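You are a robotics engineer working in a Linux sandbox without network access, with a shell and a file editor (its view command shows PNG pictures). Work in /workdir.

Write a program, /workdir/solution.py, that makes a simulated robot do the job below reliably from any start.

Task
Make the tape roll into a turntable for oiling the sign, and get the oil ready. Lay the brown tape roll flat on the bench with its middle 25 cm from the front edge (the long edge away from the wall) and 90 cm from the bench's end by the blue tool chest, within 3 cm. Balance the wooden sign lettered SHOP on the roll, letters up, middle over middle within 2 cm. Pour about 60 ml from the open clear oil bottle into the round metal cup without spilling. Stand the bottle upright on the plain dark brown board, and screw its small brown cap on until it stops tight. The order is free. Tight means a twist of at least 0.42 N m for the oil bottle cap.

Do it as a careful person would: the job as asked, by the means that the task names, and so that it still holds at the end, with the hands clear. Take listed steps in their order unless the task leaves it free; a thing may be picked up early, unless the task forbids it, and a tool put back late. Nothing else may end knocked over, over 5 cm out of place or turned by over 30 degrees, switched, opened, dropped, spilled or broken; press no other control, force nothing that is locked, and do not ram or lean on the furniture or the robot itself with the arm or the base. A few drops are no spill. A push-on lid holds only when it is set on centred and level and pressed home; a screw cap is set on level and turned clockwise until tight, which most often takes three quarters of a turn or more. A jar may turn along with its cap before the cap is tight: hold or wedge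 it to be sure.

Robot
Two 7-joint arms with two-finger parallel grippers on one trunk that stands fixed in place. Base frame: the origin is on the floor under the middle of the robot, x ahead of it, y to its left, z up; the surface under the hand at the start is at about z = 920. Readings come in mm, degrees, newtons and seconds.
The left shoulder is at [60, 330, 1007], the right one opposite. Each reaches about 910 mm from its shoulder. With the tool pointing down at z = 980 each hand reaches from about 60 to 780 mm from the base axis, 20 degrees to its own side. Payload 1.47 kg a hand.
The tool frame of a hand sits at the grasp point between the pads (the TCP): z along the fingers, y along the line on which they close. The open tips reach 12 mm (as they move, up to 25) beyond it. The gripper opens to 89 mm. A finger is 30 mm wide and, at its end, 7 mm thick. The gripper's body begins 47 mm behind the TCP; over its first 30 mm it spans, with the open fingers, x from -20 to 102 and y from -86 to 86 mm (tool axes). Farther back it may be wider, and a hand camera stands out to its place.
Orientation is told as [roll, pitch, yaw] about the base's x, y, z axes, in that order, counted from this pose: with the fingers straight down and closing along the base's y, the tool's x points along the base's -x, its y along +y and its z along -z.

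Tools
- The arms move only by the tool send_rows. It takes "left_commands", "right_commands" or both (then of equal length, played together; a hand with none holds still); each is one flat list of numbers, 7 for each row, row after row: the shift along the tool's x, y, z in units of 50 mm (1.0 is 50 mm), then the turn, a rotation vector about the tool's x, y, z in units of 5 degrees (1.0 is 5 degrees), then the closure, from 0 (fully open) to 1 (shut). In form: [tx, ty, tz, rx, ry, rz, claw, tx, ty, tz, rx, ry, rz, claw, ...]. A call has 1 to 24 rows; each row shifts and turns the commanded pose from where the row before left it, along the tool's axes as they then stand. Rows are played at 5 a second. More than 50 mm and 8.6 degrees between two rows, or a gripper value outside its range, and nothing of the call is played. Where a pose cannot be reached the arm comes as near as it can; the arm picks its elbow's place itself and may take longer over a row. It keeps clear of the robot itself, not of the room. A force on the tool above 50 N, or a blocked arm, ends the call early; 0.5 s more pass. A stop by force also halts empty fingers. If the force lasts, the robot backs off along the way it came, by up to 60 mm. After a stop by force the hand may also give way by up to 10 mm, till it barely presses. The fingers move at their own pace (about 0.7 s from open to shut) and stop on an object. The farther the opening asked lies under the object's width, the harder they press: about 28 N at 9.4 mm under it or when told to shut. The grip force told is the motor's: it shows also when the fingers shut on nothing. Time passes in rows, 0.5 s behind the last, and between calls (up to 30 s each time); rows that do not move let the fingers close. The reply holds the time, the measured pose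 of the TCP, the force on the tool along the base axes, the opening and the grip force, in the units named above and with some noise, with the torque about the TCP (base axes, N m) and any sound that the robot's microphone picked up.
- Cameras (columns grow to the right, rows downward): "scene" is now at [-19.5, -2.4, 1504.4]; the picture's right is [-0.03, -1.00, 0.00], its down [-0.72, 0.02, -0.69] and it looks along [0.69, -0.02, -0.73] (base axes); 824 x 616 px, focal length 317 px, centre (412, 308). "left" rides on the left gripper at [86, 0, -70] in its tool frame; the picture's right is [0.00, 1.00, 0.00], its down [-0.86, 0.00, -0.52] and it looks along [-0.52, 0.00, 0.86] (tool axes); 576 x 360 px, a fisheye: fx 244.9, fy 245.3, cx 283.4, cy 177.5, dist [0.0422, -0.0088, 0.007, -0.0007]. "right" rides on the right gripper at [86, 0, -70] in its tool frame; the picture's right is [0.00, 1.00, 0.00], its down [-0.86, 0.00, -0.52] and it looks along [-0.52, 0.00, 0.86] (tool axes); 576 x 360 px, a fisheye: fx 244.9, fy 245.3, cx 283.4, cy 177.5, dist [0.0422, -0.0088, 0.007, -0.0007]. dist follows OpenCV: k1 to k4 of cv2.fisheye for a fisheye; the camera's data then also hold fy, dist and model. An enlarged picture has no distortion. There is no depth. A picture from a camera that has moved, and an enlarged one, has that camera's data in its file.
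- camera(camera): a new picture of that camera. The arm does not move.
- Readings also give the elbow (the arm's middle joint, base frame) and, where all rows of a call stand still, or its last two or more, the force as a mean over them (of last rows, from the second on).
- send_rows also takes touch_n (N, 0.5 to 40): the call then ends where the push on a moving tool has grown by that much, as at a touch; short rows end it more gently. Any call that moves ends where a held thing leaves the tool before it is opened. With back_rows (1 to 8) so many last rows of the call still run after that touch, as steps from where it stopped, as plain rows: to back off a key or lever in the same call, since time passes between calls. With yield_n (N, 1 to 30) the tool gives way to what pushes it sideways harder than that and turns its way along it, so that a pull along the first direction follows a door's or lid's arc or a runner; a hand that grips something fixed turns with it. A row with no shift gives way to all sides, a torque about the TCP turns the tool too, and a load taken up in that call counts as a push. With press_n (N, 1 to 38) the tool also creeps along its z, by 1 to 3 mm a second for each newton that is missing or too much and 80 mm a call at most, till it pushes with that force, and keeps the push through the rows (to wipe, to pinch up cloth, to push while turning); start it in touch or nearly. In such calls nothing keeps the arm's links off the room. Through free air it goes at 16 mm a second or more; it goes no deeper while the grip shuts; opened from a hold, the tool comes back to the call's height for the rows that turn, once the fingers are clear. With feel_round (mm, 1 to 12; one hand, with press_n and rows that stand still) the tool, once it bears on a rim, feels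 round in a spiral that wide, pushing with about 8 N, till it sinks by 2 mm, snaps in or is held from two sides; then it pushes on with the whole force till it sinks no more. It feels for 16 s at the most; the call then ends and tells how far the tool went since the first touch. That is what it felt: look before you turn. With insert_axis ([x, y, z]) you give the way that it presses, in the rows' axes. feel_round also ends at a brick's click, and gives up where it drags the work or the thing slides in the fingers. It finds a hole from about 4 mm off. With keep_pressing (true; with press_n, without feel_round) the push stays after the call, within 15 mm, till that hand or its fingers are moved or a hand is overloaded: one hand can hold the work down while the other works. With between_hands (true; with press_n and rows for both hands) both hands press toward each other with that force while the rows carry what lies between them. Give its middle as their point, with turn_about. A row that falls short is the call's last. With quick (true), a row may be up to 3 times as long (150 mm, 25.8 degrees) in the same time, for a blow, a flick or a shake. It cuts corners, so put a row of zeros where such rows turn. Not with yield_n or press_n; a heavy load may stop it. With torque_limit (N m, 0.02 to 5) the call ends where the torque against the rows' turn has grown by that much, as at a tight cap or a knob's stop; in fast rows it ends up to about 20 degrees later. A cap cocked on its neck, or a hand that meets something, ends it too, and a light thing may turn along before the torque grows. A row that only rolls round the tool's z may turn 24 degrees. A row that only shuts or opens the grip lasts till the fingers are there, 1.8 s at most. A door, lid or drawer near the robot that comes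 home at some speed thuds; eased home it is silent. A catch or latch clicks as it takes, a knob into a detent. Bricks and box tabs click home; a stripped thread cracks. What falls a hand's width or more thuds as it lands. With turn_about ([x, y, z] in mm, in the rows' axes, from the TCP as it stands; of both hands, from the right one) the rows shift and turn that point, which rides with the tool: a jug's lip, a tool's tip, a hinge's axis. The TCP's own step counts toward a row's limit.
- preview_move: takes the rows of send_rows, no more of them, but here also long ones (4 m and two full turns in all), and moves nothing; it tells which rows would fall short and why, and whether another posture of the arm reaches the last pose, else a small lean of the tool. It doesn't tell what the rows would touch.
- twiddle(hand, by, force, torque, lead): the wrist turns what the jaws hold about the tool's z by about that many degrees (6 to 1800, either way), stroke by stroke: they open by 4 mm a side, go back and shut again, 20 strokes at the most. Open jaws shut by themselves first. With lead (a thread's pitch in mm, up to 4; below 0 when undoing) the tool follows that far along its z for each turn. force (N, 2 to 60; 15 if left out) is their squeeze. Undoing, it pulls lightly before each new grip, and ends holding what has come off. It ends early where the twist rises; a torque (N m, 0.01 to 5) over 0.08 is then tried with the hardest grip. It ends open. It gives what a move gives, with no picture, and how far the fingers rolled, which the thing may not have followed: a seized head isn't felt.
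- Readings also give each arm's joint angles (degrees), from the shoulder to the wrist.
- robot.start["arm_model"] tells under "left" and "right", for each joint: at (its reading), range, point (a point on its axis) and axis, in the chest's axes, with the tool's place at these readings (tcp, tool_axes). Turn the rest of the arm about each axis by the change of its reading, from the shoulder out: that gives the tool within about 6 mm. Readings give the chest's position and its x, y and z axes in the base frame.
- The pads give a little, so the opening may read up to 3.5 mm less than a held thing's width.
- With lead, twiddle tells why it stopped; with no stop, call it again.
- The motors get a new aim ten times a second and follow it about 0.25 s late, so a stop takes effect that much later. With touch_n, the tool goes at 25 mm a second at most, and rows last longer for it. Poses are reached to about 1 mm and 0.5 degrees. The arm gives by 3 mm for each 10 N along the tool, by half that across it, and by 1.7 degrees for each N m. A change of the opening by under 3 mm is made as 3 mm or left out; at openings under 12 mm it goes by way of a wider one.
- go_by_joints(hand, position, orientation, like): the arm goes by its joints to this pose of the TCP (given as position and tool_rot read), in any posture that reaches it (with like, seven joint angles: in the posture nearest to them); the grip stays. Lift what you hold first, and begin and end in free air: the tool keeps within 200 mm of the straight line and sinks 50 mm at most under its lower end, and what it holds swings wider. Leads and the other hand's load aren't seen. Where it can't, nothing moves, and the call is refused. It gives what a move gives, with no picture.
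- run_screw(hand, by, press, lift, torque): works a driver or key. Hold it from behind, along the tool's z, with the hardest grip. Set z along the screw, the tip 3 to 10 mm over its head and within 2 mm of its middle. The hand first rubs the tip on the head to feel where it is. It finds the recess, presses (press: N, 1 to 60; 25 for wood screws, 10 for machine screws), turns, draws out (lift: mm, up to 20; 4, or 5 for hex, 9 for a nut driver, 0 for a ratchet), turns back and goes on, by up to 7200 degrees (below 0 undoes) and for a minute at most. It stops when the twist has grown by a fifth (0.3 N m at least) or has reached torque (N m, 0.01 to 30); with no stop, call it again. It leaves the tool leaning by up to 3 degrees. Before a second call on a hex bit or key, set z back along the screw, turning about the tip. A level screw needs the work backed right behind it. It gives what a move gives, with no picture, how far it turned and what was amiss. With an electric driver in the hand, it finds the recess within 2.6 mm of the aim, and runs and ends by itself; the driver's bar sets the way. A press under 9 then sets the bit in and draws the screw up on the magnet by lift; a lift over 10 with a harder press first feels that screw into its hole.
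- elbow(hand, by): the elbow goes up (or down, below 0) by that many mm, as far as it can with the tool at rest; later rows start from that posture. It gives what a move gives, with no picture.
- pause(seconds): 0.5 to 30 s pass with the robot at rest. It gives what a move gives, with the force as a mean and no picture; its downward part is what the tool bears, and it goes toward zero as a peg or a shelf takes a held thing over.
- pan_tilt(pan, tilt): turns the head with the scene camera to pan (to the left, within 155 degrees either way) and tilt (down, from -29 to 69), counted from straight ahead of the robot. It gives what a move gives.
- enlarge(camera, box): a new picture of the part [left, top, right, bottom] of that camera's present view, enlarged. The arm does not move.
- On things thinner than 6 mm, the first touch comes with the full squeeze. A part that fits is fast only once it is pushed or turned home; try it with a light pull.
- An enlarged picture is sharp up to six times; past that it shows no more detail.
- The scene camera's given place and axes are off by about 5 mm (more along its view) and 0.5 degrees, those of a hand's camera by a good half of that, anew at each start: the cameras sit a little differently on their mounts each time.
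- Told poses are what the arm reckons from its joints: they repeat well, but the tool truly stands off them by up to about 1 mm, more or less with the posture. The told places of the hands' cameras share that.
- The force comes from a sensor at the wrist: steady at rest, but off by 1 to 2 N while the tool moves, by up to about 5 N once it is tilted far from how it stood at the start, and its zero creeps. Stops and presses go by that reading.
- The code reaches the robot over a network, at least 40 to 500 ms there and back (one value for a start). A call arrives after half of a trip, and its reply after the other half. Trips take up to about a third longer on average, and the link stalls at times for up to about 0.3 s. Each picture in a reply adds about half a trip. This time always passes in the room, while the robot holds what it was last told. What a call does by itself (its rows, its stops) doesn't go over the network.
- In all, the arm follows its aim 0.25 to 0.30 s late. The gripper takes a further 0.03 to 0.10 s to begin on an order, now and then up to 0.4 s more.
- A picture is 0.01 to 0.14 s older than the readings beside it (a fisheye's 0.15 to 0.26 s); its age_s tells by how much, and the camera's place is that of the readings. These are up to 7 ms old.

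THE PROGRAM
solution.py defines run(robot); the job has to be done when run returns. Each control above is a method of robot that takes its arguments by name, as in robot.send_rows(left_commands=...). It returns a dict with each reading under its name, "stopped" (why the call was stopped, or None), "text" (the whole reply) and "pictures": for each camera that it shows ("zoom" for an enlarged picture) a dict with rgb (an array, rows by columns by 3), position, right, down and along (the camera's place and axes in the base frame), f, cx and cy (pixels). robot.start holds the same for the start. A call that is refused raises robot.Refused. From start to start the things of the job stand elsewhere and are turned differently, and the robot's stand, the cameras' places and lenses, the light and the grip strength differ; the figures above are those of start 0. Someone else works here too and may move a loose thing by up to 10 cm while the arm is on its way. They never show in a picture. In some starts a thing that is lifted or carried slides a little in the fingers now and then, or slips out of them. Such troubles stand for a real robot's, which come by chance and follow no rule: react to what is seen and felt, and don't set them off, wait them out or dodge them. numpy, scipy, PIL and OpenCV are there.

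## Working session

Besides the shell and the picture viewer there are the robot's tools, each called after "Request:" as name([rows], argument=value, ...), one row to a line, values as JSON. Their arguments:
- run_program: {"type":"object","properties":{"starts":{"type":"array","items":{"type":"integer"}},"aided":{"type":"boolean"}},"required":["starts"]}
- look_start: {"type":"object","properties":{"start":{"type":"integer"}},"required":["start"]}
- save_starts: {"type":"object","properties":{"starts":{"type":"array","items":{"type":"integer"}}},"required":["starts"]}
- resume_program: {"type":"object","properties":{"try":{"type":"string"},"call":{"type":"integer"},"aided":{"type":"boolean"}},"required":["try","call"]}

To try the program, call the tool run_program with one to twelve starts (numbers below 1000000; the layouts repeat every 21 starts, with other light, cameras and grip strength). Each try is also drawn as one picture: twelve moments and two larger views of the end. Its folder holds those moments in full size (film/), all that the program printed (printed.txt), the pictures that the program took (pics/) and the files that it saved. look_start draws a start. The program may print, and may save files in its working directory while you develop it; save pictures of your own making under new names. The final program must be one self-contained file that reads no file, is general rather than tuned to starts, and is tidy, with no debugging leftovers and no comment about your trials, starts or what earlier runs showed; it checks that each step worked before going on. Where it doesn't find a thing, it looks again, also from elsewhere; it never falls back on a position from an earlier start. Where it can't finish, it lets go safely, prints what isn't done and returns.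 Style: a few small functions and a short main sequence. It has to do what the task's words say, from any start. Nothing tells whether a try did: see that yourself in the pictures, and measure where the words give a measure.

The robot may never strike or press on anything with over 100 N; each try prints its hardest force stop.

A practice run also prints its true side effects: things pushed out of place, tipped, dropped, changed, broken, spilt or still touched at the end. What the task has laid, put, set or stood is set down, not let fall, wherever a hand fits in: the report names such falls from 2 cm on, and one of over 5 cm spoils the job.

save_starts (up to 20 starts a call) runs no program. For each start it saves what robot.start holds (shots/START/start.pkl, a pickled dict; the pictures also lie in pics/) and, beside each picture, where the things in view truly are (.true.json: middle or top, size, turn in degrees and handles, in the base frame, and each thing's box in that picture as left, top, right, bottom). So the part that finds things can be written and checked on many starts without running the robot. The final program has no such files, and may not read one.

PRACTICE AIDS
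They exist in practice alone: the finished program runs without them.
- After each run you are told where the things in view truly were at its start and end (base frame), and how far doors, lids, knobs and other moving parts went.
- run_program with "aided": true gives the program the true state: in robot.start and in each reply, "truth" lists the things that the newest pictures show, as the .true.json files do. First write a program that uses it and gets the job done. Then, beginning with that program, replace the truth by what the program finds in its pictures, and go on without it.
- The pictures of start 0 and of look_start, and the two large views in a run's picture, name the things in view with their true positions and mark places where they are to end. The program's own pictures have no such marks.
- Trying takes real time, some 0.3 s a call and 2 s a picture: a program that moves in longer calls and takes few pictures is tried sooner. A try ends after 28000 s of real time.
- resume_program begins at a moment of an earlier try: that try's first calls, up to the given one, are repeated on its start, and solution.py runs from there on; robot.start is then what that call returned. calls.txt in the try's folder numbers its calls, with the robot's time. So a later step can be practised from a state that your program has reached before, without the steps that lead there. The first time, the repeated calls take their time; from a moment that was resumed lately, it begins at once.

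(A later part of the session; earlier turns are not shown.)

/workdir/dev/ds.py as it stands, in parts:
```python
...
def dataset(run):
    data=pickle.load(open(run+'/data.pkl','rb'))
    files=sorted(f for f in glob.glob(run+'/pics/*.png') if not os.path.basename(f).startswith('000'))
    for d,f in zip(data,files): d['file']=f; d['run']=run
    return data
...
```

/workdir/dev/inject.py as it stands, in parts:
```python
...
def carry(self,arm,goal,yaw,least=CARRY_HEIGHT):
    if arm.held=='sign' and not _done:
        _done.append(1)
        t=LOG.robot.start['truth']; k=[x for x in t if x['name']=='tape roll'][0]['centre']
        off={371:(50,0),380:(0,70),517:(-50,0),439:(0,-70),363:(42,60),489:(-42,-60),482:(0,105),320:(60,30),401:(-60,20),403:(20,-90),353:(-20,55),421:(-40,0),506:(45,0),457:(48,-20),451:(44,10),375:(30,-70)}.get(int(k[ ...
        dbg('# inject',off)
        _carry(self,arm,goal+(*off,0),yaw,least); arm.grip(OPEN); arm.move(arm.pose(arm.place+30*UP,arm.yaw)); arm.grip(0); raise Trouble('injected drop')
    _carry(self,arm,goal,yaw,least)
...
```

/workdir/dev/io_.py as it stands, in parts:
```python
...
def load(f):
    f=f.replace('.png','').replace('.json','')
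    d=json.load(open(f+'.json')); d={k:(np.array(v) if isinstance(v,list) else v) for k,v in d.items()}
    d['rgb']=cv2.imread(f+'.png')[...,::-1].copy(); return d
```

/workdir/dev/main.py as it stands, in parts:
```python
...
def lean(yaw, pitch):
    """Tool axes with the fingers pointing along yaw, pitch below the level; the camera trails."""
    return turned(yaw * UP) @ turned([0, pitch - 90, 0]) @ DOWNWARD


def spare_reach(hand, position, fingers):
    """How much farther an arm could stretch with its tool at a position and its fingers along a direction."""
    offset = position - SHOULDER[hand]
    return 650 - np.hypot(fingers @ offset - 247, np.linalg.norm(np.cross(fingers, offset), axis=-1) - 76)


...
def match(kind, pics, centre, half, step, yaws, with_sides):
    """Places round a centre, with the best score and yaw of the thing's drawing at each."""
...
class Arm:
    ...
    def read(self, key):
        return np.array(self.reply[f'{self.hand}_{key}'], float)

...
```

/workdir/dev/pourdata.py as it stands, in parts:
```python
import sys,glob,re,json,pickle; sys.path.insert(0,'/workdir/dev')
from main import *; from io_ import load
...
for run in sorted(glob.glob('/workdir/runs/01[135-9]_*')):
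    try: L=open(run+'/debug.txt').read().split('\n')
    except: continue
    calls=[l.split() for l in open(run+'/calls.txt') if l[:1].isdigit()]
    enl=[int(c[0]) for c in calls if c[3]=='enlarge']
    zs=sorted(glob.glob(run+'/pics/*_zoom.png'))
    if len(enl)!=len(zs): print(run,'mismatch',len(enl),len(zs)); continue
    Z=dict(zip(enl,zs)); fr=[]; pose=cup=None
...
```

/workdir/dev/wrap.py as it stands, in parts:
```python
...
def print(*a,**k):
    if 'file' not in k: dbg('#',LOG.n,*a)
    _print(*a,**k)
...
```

View /tmp/m.png

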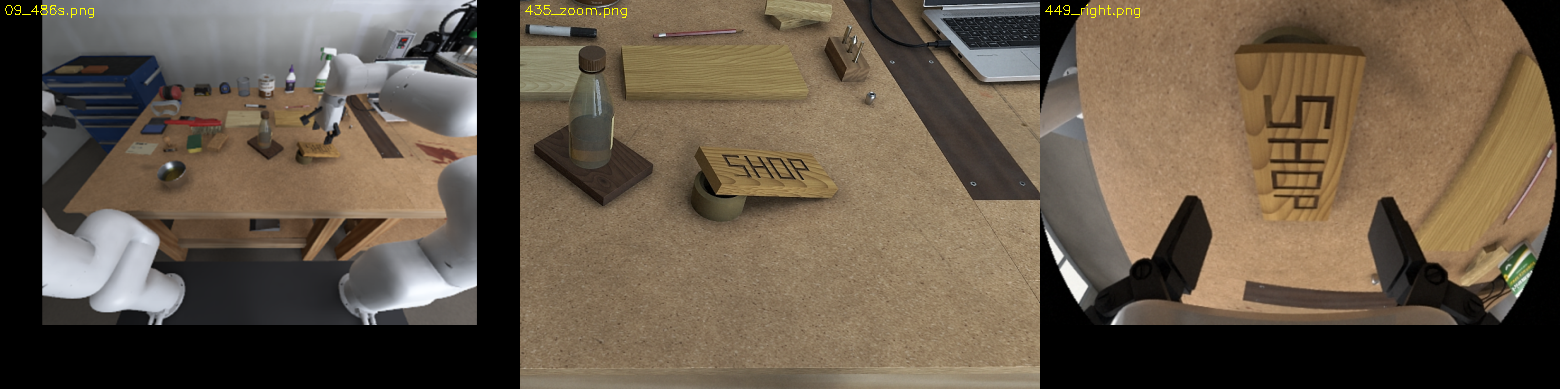

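```bash
cd /workdir/dev; cat > leandata.py <<'E'
import sys,glob,re,json,pickle; sys.path.insert(0,'/workdir/dev')
from main import *; from io_ import load
def vec(s): return np.array(s.replace(',',' ').split(),float)
out=[]
for run in sorted(glob.glob('/workdir/runs/018_*')+glob.glob('/workdir/runs/019_*')+glob.glob('/workdir/runs/02*_*')):
    try: L=open(run+'/debug.txt').read().split('\n')
    except: continue
    calls=[l.split() for l in open(run+'/calls.txt') if l[:1].isdigit()]
    enl=[int(c[0]) for c in calls if c[3]=='enlarge']; cam=[int(c[0]) for c in calls if c[3]=='camera']
    zs=sorted(glob.glob(run+'/pics/*_zoom.png'))
    ps=[f for f in sorted(glob.glob(run+'/pics/*.png')) if 'zoom' not in f and '/000_' not in f]
    if len(enl)!=len(zs) or len(cam)!=len(ps): print(run,'mismatch',len(cam),len(ps)); continue
    Z={**dict(zip(enl,zs)),**dict(zip(cam,ps))}; on=False; T=None; seen=set(); last=None
    for l in L:
        if 'injected drop' in l: on=True
        m=re.match(r'\s+T engraved shop sign \[(.*?)\] (\S+) (\S+)',l)
        if m: T=(vec(m.group(1)),float(m.group(2)),float(m.group(3)))
        m=re.match(r'\s+F (\d+) sign (head|hand) (NONE )?\[(.*?)\]',l)
        if m and on and T and 3<T[2]<60:
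            f=Z[int(m.group(1))]; p=json.load(open(f[:-3]+'json')); key=tuple(np.round(np.r_[p['position'],p['along']*np.ones(3)*100,p['f']/100]/8))
            if key in seen or (m.group(2)=='head' and p['f']<900): continue
            seen.add(key); out.append((f,m.group(2),T,m.group(3) is None))
pickle.dump(out,open('/tmp/lean.pkl','wb')); print(len(out))
for f,k,T,ok in out: print(f[14:],k,T,ok,round(load(f)['position'][2]))
E
python leandata.py | cut -c1-120
```

```text
72
018_start2/pics/116_zoom.png head (array([ 466., -139.,  947.]), -22.0, 31.0) True 1502
018_start2/pics/128_right.png hand (array([ 466., -139.,  947.]), -22.0, 31.0) True 1108
018_start2/pics/169_right.png hand (array([ 466., -139.,  947.]), -22.0, 31.0) True 1103
018_start3/pics/097_zoom.png head (array([ 590., -207.,  954.]), -91.0, 15.0) True 1502
018_start3/pics/114_right.png hand (array([ 590., -207.,  954.]), -91.0, 15.0) True 1085
018_start3/pics/119_right.png hand (array([ 590., -207.,  954.]), -91.0, 15.0) True 1104
018_start4/pics/102_zoom.png head (array([548., -77., 945.]), -50.0, 9.0) True 1502
018_start4/pics/119_right.png hand (array([ 601., -137.,  939.]), -51.0, 6.0) True 1094
018_start4/pics/124_right.png hand (array([ 601., -137.,  939.]), -51.0, 6.0) True 1092
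018_start4/pics/126_right.png hand (array([ 601., -137.,  939.]), -51.0, 6.0) True 1093
018_start7/pics/101_zoom.png head (array([489.,   4., 957.]), -98.0, 6.0) True 1502
018_start7/pics/118_right.png hand (array([489.,   4., 957.]), -98.0, 6.0) True 1083
018_start7/pics/123_right.png hand (array([489.,   4., 957.]), -98.0, 6.0) True 1119
018_start8/pics/104_zoom.png head (array([ 598., -113.,  946.]), -78.0, 29.0) False 1502
018_start8/pics/107_zoom.png head (array([ 598., -113.,  946.]), -78.0, 29.0) False 1502
018_start8/pics/110_right.png hand (array([ 598., -113.,  946.]), -78.0, 29.0) True 1301
018_start8/pics/143_right.png hand (array([ 598., -113.,  946.]), -78.0, 29.0) True 1300
019_start0/pics/338_zoom.png head (array([ 654., -141.,  947.]), -97.0, 32.0) False 1502
019_start0/pics/340_zoom.png head (array([ 654., -141.,  947.]), -97.0, 32.0) False 1502
019_start0/pics/342_right.png hand (array([ 654., -141.,  947.]), -97.0, 32.0) False 1300
019_start0/pics/344_right.png hand (array([ 654., -141.,  947.]), -97.0, 32.0) True 1300
019_start0/pics/350_right.png hand (array([ 654., -141.,  947.]), -97.0, 32.0) True 1114
019_start0/pics/352_right.png hand (array([ 654., -141.,  947.]), -97.0, 32.0) True 1102
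019_start0/pics/368_right.png hand (array([ 654., -141.,  947.]), -97.0, 32.0) False 1300
019_start0/pics/370_right.png hand (array([ 654., -141.,  947.]), -97.0, 32.0) True 1300
019_start0/pics/376_right.png hand (array([ 654., -141.,  947.]), -97.0, 32.0) True 1118
019_start0/pics/401_right.png hand (array([ 654., -141.,  947.]), -97.0, 32.0) True 1118
019_start0/pics/455_right.png hand (array([ 654., -141.,  947.]), -97.0, 32.0) True 1102
019_start1/pics/336_zoom.png head (array([531., -14., 954.]), -68.0, 14.0) True 1502
019_start1/pics/350_right.png hand (array([531., -14., 954.]), -68.0, 14.0) True 1101
019_start1/pics/355_right.png hand (array([531., -14., 954.]), -68.0, 14.0) True 1110
019_start1/pics/357_right.png hand (array([531., -14., 954.]), -68.0, 14.0) True 1111
019_start11/pics/336_zoom.png head (array([513., -27., 957.]), -94.0, 16.0) True 1502
019_start11/pics/350_right.png hand (array([513., -27., 957.]), -94.0, 16.0) True 1101
019_start11/pics/353_right.png hand (array([513., -27., 957.]), -94.0, 16.0) True 1117
019_start11/pics/355_right.png hand (array([513., -27., 957.]), -94.0, 16.0) True 1112
019_start2/pics/363_zoom.png head (array([476., -96., 958.]), -27.0, 18.0) True 1502
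019_start2/pics/377_right.png hand (array([476., -96., 958.]), -27.0, 18.0) True 1107
019_start2/pics/379_right.png hand (array([476., -96., 958.]), -27.0, 18.0) True 1111
019_start7/pics/326_zoom.png head (array([455.,  14., 949.]), -94.0, 12.0) True 1502
019_start7/pics/336_right.png hand (array([455.,  14., 949.]), -94.0, 12.0) True 1083
019_start7/pics/338_right.png hand (array([455.,  14., 949.]), -94.0, 12.0) True 1101
020_start0/pics/345_zoom.png head (array([ 653., -138.,  948.]), -97.0, 33.0) False 1502
020_start0/pics/347_zoom.png head (array([ 653., -138.,  948.]), -97.0, 33.0) False 1502
020_start0/pics/350_right.png hand (array([ 653., -138.,  948.]), -97.0, 33.0) False 1300
020_start0/pics/352_right.png hand (array([ 653., -138.,  948.]), -97.0, 33.0) True 1300
020_start0/pics/357_right.png hand (array([ 653., -138.,  948.]), -97.0, 33.0) True 1113
020_start0/pics/362_right.png hand (array([ 653., -138.,  948.]), -97.0, 33.0) True 1102
020_start13/pics/350_zoom.png head (array([ 651., -138.,  947.]), -81.0, 31.0) False 1502
020_start13/pics/352_zoom.png head (array([ 651., -138.,  947.]), -81.0, 31.0) False 1502
020_start13/pics/354_right.png hand (array([ 651., -138.,  947.]), -81.0, 31.0) False 1301
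020_start13/pics/356_right.png hand (array([ 651., -138.,  947.]), -81.0, 31.0) True 1301
020_start13/pics/362_right.png hand (array([ 651., -138.,  947.]), -81.0, 31.0) True 1117
020_start13/pics/364_right.png hand (array([ 651., -138.,  947.]), -81.0, 31.0) True 1100
020_start15/pics/325_zoom.png head (array([ 604., -207.,  946.]), -92.0, 30.0) False 1502
020_start15/pics/328_zoom.png head (array([ 604., -207.,  946.]), -92.0, 30.0) False 1502
020_start15/pics/330_right.png hand (array([ 604., -207.,  946.]), -92.0, 30.0) False 1300
020_start15/pics/332_right.png hand (array([ 604., -207.,  946.]), -92.0, 30.0) True 1300
020_start15/pics/338_right.png hand (array([ 604., -207.,  946.]), -92.0, 30.0) True 1114
020_start17/pics/332_zoom.png head (array([ 600., -136.,  947.]), -92.0, 30.0) False 1502
020_start17/pics/334_zoom.png head (array([ 600., -136.,  947.]), -92.0, 30.0) False 1502
020_start17/pics/336_right.png hand (array([ 600., -136.,  947.]), -92.0, 30.0) False 1300
020_start17/pics/338_right.png hand (array([ 600., -136.,  947.]), -92.0, 30.0) True 1301
020_start17/pics/344_right.png hand (array([ 600., -136.,  947.]), -92.0, 30.0) True 1111
020_start17/pics/346_right.png hand (array([ 600., -136.,  947.]), -92.0, 30.0) True 1101
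020_start18/pics/327_zoom.png head (array([ 559., -259.,  955.]), -77.0, 16.0) False 1502
020_start18/pics/330_zoom.png head (array([ 559., -259.,  955.]), -77.0, 16.0) False 1502
020_start18/pics/333_right.png hand (array([ 559., -259.,  955.]), -77.0, 16.0) True 1300
020_start18/pics/343_right.png hand (array([ 559., -259.,  955.]), -77.0, 16.0) False 1119
020_start18/pics/369_right.png hand (array([ 559., -259.,  955.]), -77.0, 16.0) False 1120
020_start18/pics/395_right.png hand (array([ 559., -259.,  955.]), -77.0, 16.0) False 1119
020_start18/pics/411_right.png hand (array([ 559., -259.,  955.]), -77.0, 16.0) True 1300
```

```bash
cd /workdir; ls; ls dev; wc -l dev/main.py; sed -n 1,420p dev/main.py
```

```text
dev
pics
runs
shots
solution.py
start0
aided.py
aik.py
base.py
capstat.py
col.py
ds.py
ed.py
exp_slide.py
inject.py
io_.py
lay.py
leandata.py
main.py
main_014.py
main_019.py
mont.py
nom.py
pourdata.py
rect.py
show.sh
t1.py
t3.py
t4.py
t5.py
t6.py
t7.py
t8.py
tc.py
tc2.py
tv.py
tv2.py
vis.py
vol.py
wrap.py
961 dev/main.py
"""Make the tape roll a turntable for the sign, and get the oil ready.

The left hand holds the bottle from the side; the right hand takes cap, tape and sign from above.
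Lengths are in mm, angles in degrees. The place of a thing is the middle of its underside.
"""
import re
from collections import namedtuple

import cv2
import numpy as np
from scipy.ndimage import gaussian_filter1d, maximum_filter1d
from scipy.spatial.transform import Rotation
from scipy.stats import siegelslopes

BENCH, CLEAR = 920.0, 1175.0
UP = np.array([0.0, 0.0, 1.0])
DOWNWARD = np.diag([-1.0, 1.0, -1.0])
SHOULDER = {'left': np.array([60, 330, 1007]), 'right': np.array([60, -330, 1007])}
WORK_MIDDLE, WORK_HALF = np.array([540.0, -50.0, BENCH]), (310, 570)
FROM_FRONT, FROM_END = 250, 900
DOSE, CUP_ML_PER_MM, CAP_TORQUE = 60, 6.05, 0.55
OPEN, BOTTLE_TALL, SEAT, CARRY_HEIGHT, MARGIN = 89, 168, 159, 34, 12
ATTEMPTS = 6


class Trouble(Exception):
    """A step did not go as it should."""


def require(condition, complaint):
    if not condition:
        raise Trouble(complaint)


# Geometry

def unit(angle):
    angle = np.radians(angle)
    return np.stack([np.cos(angle), np.sin(angle), 0 * angle], -1)


def polar(vector):
    return np.hypot(vector[0], vector[1]), np.degrees(np.arctan2(vector[1], vector[0]))


def apart(a, b):
    return polar(a - b)[0]


def at_height(place, z):
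    return np.array([place[0], place[1], z])


def turned(vector):
    return Rotation.from_rotvec(vector, degrees=True).as_matrix()


def lean(yaw, pitch):
    """Tool axes with the fingers pointing along yaw, pitch below the level; the camera trails."""
    return turned(yaw * UP) @ turned([0, pitch - 90, 0]) @ DOWNWARD


def spare_reach(hand, position, fingers):
    """How much farther an arm could stretch with its tool at a position and its fingers along a direction."""
    offset = position - SHOULDER[hand]
    return 650 - np.hypot(fingers @ offset - 247, np.linalg.norm(np.cross(fingers, offset), axis=-1) - 76)


def from_above(position, yaw):
    """Right tool axes that point down, leaning outward only as far as the arm's length demands."""
    bearing = polar(position - SHOULDER['right'])[1]
    leans = turned(np.outer(np.arange(0, 45, 0.5), unit(bearing - 90)))
    return leans[np.argmax(spare_reach('right', position, -leans @ UP) > MARGIN)] @ lean(yaw, 90)


def hand_outline(gap):
    """Points on the fingers, links, camera and wrist, in tool axes."""
    y = gap / 2
    corners = [(15, y + 8, 15), (15, y + 14, -12), (12, y + 28, -32), (12, 0.6 * y + 59, -55), (25, 50, -50)]
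    corners += [(x, y, z) for x, y in ((55, 0), (40, 40), (0, 55)) for z in (-95, -140, -190, -240)]
    camera = [(45, 12, -55), (75, 16, -50), (102, 16, -67), (90, 16, -90)]
    half = np.array(corners + [(-x, y, z) for x, y, z in corners] + camera)
    return np.vstack([half, half * [1, -1, 1]])


# The things: outlines are distances to a shape, negative inside; tones are relative to the bench

def disc(u, v, radius):
    return np.hypot(u, v) - radius


def box(u, v, half_length, half_width):
    return np.maximum(abs(u) - half_length, abs(v) - half_width)


def letters(u, v):
    strokes = {-54: ('top', 'mid', 'foot', 'upper left', 'lower right'), -18: ('left', 'right', 'mid'),
               18: ('left', 'right', 'top', 'foot'), 54: ('left', 'top', 'mid', 'upper right')}
    bars = {'top': (0, 20, 11, 0), 'mid': (0, 0, 11, 0), 'foot': (0, -20, 11, 0), 'left': (-11, 0, 0, 20),
            'right': (11, 0, 0, 20), 'upper left': (-11, 10, 0, 10), 'upper right': (11, 10, 0, 10),
            'lower right': (11, -10, 0, 10)}
    return np.min([box(u - middle - a, v - b, w, h) for middle, names in strokes.items()
                   for a, b, w, h in map(bars.get, names)], 0) - 2.2


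def bottle(u, v, h):
    return disc(u, v, np.interp(h, (96, 149, 152), (31, 14, 17)))


# top: height of the face that is matched; turns: after how many degrees it looks the same;
# sure: the least score that counts as seen; marks: what is drawn on that face
Kind = namedtuple('Kind', 'top tall radius turns sure outline side_tone marks')
KINDS = {
    'cup': Kind(60, 68, 52, 1, 0.3, lambda u, v, h: disc(u, v, 42 + h / 6.3), (-0.1, 0, -0.03),
                [(lambda u, v: disc(u, v, 51.5), (-0.7, -0.22, -0.15))]),
    'cap': Kind(16, 16, 17, 1, 0.33, lambda u, v, h: disc(u, v, 17), (-1, 0.1, 0.1),
                [(lambda u, v: disc(u, v, 17), (-0.72, 0.03, -0.03))]),
    'tape': Kind(35, 35, 36, 1, 0.25, lambda u, v, h: disc(u, v, 36), (-0.7, -0.03, 0.07),
                 [(lambda u, v: disc(u, v, 35), (-0.45, -0.06, 0.07)),
                  (lambda u, v: disc(u, v, 23), (-1.25, -0.07, 0.03))]),
    'board': Kind(18, 18, 90, 180, 0.3, lambda u, v, h: box(u, v, 75, 50), (-0.75, 0.07, -0.07),
                  [(lambda u, v: box(u, v, 75, 50), (-0.7, 0.07, -0.07))]),
    'sign': Kind(18, 18, 102, 360, 0.24, lambda u, v, h: box(u, v, 95, 37.5), (-0.3, 0.08, 0.18),
                 [(lambda u, v: box(u, v, 95, 37.5), (-0.12, 0.04, 0.17)), (letters, (-0.85, 0.1, 0.1))]),
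    'bottle': Kind(153, BOTTLE_TALL, 17, 1, 0.19, bottle, (-0.3, -0.06, -0.12),
                   [(lambda u, v: abs(disc(u, v, 15.1)) - 1.9, (-0.7, 0, -0.08))]),
    'capped bottle': Kind(172, 172, 17, 1, 0.19, bottle, (-0.3, -0.06, -0.12),
                          [(lambda u, v: disc(u, v, 17), (-0.55, 0, -0.11))]),
    'left hand': Kind(0, 300, 0, 0, 0, lambda u, v, h: box(u + 160 + 1.7 * (h - 140).clip(0), v, 160, 88), None, None),
}
# Opening before the grip, height of the grasp point, and the width that the fingers then feel
GRIPS = {'cap': (55, 26, 33.5), 'tape': (OPEN, 28, 70), 'sign': (OPEN, 21, 75),
         'bottle': (OPEN, 78, 60.5), 'capped bottle': (OPEN, 78, 60.5)}
# The left hand's way to the bottle: how far behind and above its grasp
APPROACH = ((90, 215), (67, 52), (22, 12), (0, 0))
Thing = namedtuple('Thing', 'place yaw score tilt', defaults=(0, 0, np.zeros(3)))


def gaps(points, name, thing):
    """How far points lie beside a thing, and how far above it."""
    kind, offset = KINDS[name], points - thing.place
    height = offset[..., 2]
    beside = kind.outline(offset @ unit(thing.yaw), offset @ unit(thing.yaw + 90), np.minimum(height, kind.tall))
    return beside, height - kind.tall


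def room(points, things):
    """Least distance from a set of points (the last but one axis) to the things."""
    return np.min([np.maximum(*gaps(points, *item)).min(-1) for item in things.items()], 0)


def lift_over(points, things):
    """How far a set of points has to rise to pass over the things."""
    pairs = [gaps(points, *item) for item in things.items()]
    return np.max([np.where(beside < MARGIN, MARGIN - above, 0).max(-1) for beside, above in pairs], 0)


def body(name, thing, heights=(0,)):
    """Points that fill a thing at some heights over its underside."""
    points = np.vstack([grid((0, 0, height), (96, 54), 6).reshape(-1, 3) for height in heights])
    points = points[KINDS[name].outline(*points.T) < 2]
    return thing.place + points @ (turned(thing.tilt) @ turned(thing.yaw * UP)).T


# Seeing: a picture is turned into a top view, and a drawing of the thing is matched to it

def grid(centre, half, step):
    x, y = (np.arange(-(h // step), h // step + 1) * step for h in np.broadcast_to(half, 2))
    return np.stack(np.broadcast_arrays(centre[0] + x[:, None], centre[1] + y, centre[2]), -1)


def project(pic, points):
    x, y, z = ((points - pic['position']) @ pic[axis] for axis in ('right', 'down', 'along'))
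    scale = 1 / np.maximum(z, 1e-3)
    if pic.get('model') == 'fisheye':
        radius = np.hypot(x, y) + 1e-9
        angle = np.arctan2(radius, z)
        scale = angle * np.polyval([*pic['dist'][::-1], 1], angle ** 2) / radius
    return np.stack([pic['cx'] + pic['f'] * x * scale, pic['cy'] + pic.get('fy', pic['f']) * y * scale], -1)


def swung(pic, pivot, turn):
    """The picture as if its camera had been turned about a pivot."""
    matrix = turned(turn)
    axes = {axis: matrix @ pic[axis] for axis in ('right', 'down', 'along')}
    return dict(pic, position=pivot + matrix @ (pic['position'] - pivot), **axes)


def covered(pic, things, outlines=()):
    """The picture without the parts that some things, and other convex outlines, take up."""
    rgb = np.float32(pic['rgb'])
    bodies = [body(name, thing, np.linspace(0, KINDS[name].tall, 6)) for name, thing in things.items()]
    for points in [*bodies, *outlines]:
        cv2.fillConvexPoly(rgb, cv2.convexHull(np.int32(project(pic, points))), (np.nan,) * 3)
    return dict(pic, rgb=rgb)


def tones(rgb):
    """Lightness, red against green, and green against blue, on a log scale."""
    return np.log(rgb + np.float32(4)) @ np.float32([[1 / 3, 1, 0], [1 / 3, -1, 1], [1 / 3, 0, -1]])


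def sample(pics, points, step=0):
    """Tones at a grid of points, relative to the bench's own; NaN where no picture shows them."""
    view = np.full(points.shape, np.nan, np.float32)
    for pic in pics:
        everything = tones(pic['rgb'][::4, ::4])
        wooden = (everything[..., 1] > 0.1) & (everything[..., 2] > 0.17)
        bench = np.median(everything[wooden], 0) if wooden.any() else np.median(everything, (0, 1))
        pixel = np.linalg.norm(points.mean((0, 1)) - pic['position']) / pic['f']
        rgb = cv2.GaussianBlur(np.float32(pic['rgb']), (0, 0), max(0.3, 0.4 * step / pixel))
        where = np.float32(project(pic, points).clip(-9, 9999))
        seen = tones(cv2.remap(rgb, where, None, cv2.INTER_LINEAR, borderValue=(np.nan,) * 3)) - bench
        view = np.where(np.isnan(view), seen, view)
    return view


def edges(view, step):
    """Edge strength and direction; the angle is doubled, so dark-to-light equals light-to-dark."""
    view = cv2.GaussianBlur(view * np.float32([1, 2, 2]), (0, 0), max(0.7, 0.6 / step))
    along_x, along_y = np.nan_to_num(np.gradient(view, step, axis=(0, 1)))
    slope = along_x + 1j * along_y
    return (slope ** 2).sum(-1) / ((abs(slope) ** 2).sum(-1) + 0.05 ** 2)


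def likeness(view, tone):
    return np.nan_to_num(1 / (1 + (((view - tone) / (0.4, 0.1, 0.16)) ** 2).sum(-1) / 2))


def correlate(image, kernel):
    return cv2.matchTemplate(np.float32(image), np.float32(kernel), cv2.TM_CCORR)


def draw(kind, yaw, cells, step, eye):
    """Masks and tones of a thing in the plane of its top, with its sides if an eye is given."""
    points = grid((0, 0, 0), (cells + 0.6) * step, step / 2)
    axes = np.stack([unit(yaw), unit(yaw + 90)], 1)
    labels = np.full(points.shape[:2], -1)
    if eye is not None:
        for height in np.linspace(0, kind.top, 16):
            lower = (points + (points - eye) * (kind.top - height) / eye[2]) @ axes
            labels[kind.outline(lower[..., 0], lower[..., 1], height) < 0] = 0
    for label, (shape, _) in enumerate(kind.marks, 1):
        labels[shape(points @ axes[:, 0], points @ axes[:, 1]) < 0] = label
    palette = [kind.side_tone] + [tone for _, tone in kind.marks]
    return [(cv2.resize(np.float32(labels == label), (2 * cells + 1,) * 2, interpolation=cv2.INTER_AREA), tone)
            for label, tone in enumerate(palette) if (labels == label).any()]


def match(kind, pics, centre, half, step, yaws, with_sides):
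    """Places round a centre, with the best score and yaw of the thing's drawing at each."""
    top = centre + kind.top * UP
    eye = pics[0]['position'] - top
    sides = kind.top * (0.1 + polar(eye)[0] / (eye[2] + kind.top)) if with_sides else 0
    cells = int((kind.radius + sides + 5) / step)
    view = sample(pics, grid(top, (np.floor_divide(half, step) + cells + 0.5) * step, step), step)
    seen, shown, scores = edges(view, step), ~np.isnan(view[..., 0]), []

    def extent(drawing):
        return np.maximum(correlate(shown, drawing), 0.6 * drawing.sum())

    for yaw in yaws:
        faces = draw(kind, yaw, cells, step, eye if with_sides else None)
        drawn = edges(sum(mask[..., None] * np.float32(tone) for mask, tone in faces), step)
        outline = (correlate(seen.real, drawn.real) + correlate(seen.imag, drawn.imag)) / extent(abs(drawn))
        colour = np.mean([correlate(likeness(view, tone), mask) / extent(mask) for mask, tone in faces], 0)
        scores.append(outline * colour)
    return grid(centre, half, step).reshape(-1, 3), np.max(scores, 0).ravel(), yaws[np.argmax(scores, 0).ravel()]


def refine(kind, pics, rough, half, spin):
    """The best fit of the whole thing near a rough pose."""
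    pics = [swung(pic, rough.place, -rough.tilt) for pic in pics]
    yaws = rough.yaw + np.linspace(-spin, spin, 7 if kind.turns > 1 else 1)
    places, scores, yaws = match(kind, pics, rough.place, half, np.clip(kind.radius / 50, 0.7, 1.5), yaws, True)
    best = scores.argmax()
    weights = (scores - scores[best] + 0.02).clip(0) * (np.linalg.norm(places - places[best], axis=1) < 4)
    place = rough.place + turned(rough.tilt) @ (np.average(places, 0, weights) - rough.place)
    return Thing(place, yaws[best], scores[best], rough.tilt)


def leanings(sign):
    """The ways a sign may rest on another thing: level, or with one edge on the bench."""
    yield sign._replace(place=at_height(sign.place, BENCH))
    yield sign._replace(place=at_height(sign.place, BENCH + KINDS['tape'].tall))
    for axis, half, angles in ((90, 95, (6, 11, 16, 21)), (0, 37.5, (14, 24, 34))):
        for angle in np.concatenate([angles, np.negative(angles)]):
            place = at_height(sign.place, BENCH + half * np.sin(np.radians(abs(angle))))
            yield sign._replace(place=place, tilt=angle * unit(sign.yaw + axis))


def find(name, pics, centre, half):
    """The thing as the pictures show it within half of the centre, or None."""
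    kind = KINDS[name]
    step = np.clip(kind.radius / 25, 1.25, 2.5)
    places, scores, yaws = match(kind, pics, centre, half, step, np.arange(0, kind.turns, 6), False)
    fits = []
    for _ in range(6 if kind.radius < 30 else 3):
        peak = scores.argmax()
        scores[np.linalg.norm(places - places[peak], axis=1) < 20] = -1
        fits.append(refine(kind, pics, Thing(places[peak], yaws[peak]), kind.radius / 5 + 3, 4.5))
    best = max(fits, key=lambda fit: fit.score)
    if name == 'sign' and 0.1 < best.score < 0.33:
        fits = [best] + [refine(kind, pics, pose, 60, 7.5) for pose in leanings(best)]
        best = max(fits, key=lambda fit: fit.score - 0.07 * fit.tilt.any())
    return best if best.score > kind.sure else None


def edge_points(pic, points):
    """In each row of a grid that leads from the floor onto the bench, the point where the bench begins."""
    view = sample([pic], points, 2)
    wooden = likeness(view * (0.3, 1, 1), (0, 0, 0))
    rise = gaussian_filter1d(np.where(np.isnan(view[..., 0]), np.nan, wooden), 2, axis=1, order=1)
    rise = np.nan_to_num(rise)
    return np.array([row[r.argmax()] for row, r in zip(points, rise) if r.max() > 0.06]).reshape(-1, 3)


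def oil_level(pic, cup):
    """Height of the oil's edge on the far wall of the cup."""
    heights = np.arange(8, 52, 0.1)
    around = unit(polar(cup - pic['position'])[1] + np.linspace(-60, 60, 90))
    wall = cup + around * (39.8 + heights[:, None, None] / 6.3) + heights[:, None, None] * UP
    rise = 10 * gaussian_filter1d(sample([pic], wall) @ (1, 0, -1), 6, axis=0, order=1)
    edge = np.nan_to_num(rise).clip(-0.1, 0.4).mean(1)
    require(edge.max() > 0.085, 'the oil in the cup cannot be seen')
    return np.average(heights, weights=(edge - 0.7 * edge.max()).clip(0) * (abs(heights - heights[edge.argmax()]) < 2))


def bottle_bands(pic, place, yaw):
    """The level edges on the bottle's near side, mm by mm from 45 under its base."""
    wall = place + 31 * unit(yaw + 180 + np.linspace(-55, 55, 24)) + np.arange(-45, 100)[:, None, None] * UP
    rise = gaussian_filter1d(sample([pic], wall) * (1, 2, 2), 1.5, axis=0, order=1)
    return np.float32(np.nan_to_num(rise).clip(-0.05, 0.05))


class Arm:
    """One arm, with what it holds. The foot is the place of that thing in tool axes."""

    def __init__(self, robot, hand):
        self.robot, self.hand, self.reply = robot, hand, robot.start
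        self.opening, self.held, self.load, self.foot = OPEN, None, None, np.zeros(3)

    def read(self, key):
        return np.array(self.reply[f'{self.hand}_{key}'], float)

    @property
    def position(self):
        return self.read('position')

    @property
    def axes(self):
        return Rotation.from_euler('xyz', self.read('tool_rot'), degrees=True).as_matrix() @ DOWNWARD

    @property
    def place(self):
        return self.position + self.axes @ self.foot

    @property
    def yaw(self):
        """The tool's turn about the upright, counted so that it never jumps within the wrist's range."""
        bearing = self.polar(self.position)[1] + (0 if self.hand == 'right' else 120)
        return bearing - (bearing - polar(self.axes[:, 1])[1] + 90) % 360

    def polar(self, place):
        return polar(place - SHOULDER[self.hand])

    def aim_at(self, name, shift=0):
        height = GRIPS[name][1]
        self.foot = np.array([shift, 0, height]) if self.hand == 'right' else lean(0, 30).T @ (8, 0, -height)

    def pose(self, place, yaw):
        """Position and axes of the tool that put the foot at this place."""
        axes = lean(yaw, 30) if self.hand == 'left' else from_above(place + self.foot[2] * UP, yaw)
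        return place - axes @ self.foot, axes

    def approach(self, place, yaw):
        """The left hand's poses on its way down to the bottle."""
        return [self.pose(place - back * unit(yaw) + up * UP, yaw) for back, up in APPROACH]

    def points(self, place, yaw, opening):
        position, axes = self.pose(place, yaw)
        outline = np.vstack([hand_outline(opening), self.load]) if self.held else hand_outline(opening)
        return position + outline @ axes.T

    def swept(self, place, yaw):
        """Points that the open hand passes on the last of its way to a place, or on the first of its way back."""
        stages = np.array(APPROACH[1:])
        stages = np.vstack([stages, (stages[1:] + stages[:-1]) / 2]) if self.hand == 'left' else stages[-1:]
        return np.vstack([self.points(place - back * unit(yaw) + up * UP, yaw, OPEN) for back, up in stages])

    def send(self, poses, step=30, **options):
        """Go through the poses in straight lines; gives why the arm was stopped, or None."""
        rows, position, axes = [], self.position, self.axes
        for goal, goal_axes in poses:
            turn = Rotation.from_matrix(axes.T @ goal_axes).as_rotvec(degrees=True)
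            count = int(max(np.linalg.norm(goal - position) / step, np.linalg.norm(turn) / 8)) + 1
            for _ in range(count):
                rows.append([*(axes.T @ (goal - position) / count / 50), *(turn / count / 5), 1 - self.opening / OPEN])
                axes = axes @ turned(turn / count)
            position = goal
        for first in range(0, len(rows), 24):
            commands = np.ravel(rows[first:first + 24]).tolist()
            self.reply = self.robot.send_rows(**{f'{self.hand}_commands': commands}, **options)
            if self.reply['stopped']:
                return self.reply['stopped']
        return None

    def move(self, *poses, step=30):
        stopped = self.send(poses, step)
        require(not stopped, f'the {self.hand} arm was stopped: {stopped}')
        require(np.linalg.norm(self.position - poses[-1][0]) < 12, f'the {self.hand} arm fell short')

    def feel(self, pose, step=5):
        """Go gently towards a pose until something is touched; gives the distance left."""
        self.send([pose], step, touch_n=3)
        return np.linalg.norm(self.position - pose[0])

    def grip(self, opening):
        self.opening = opening
        self.send([(self.position, self.axes)])
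```

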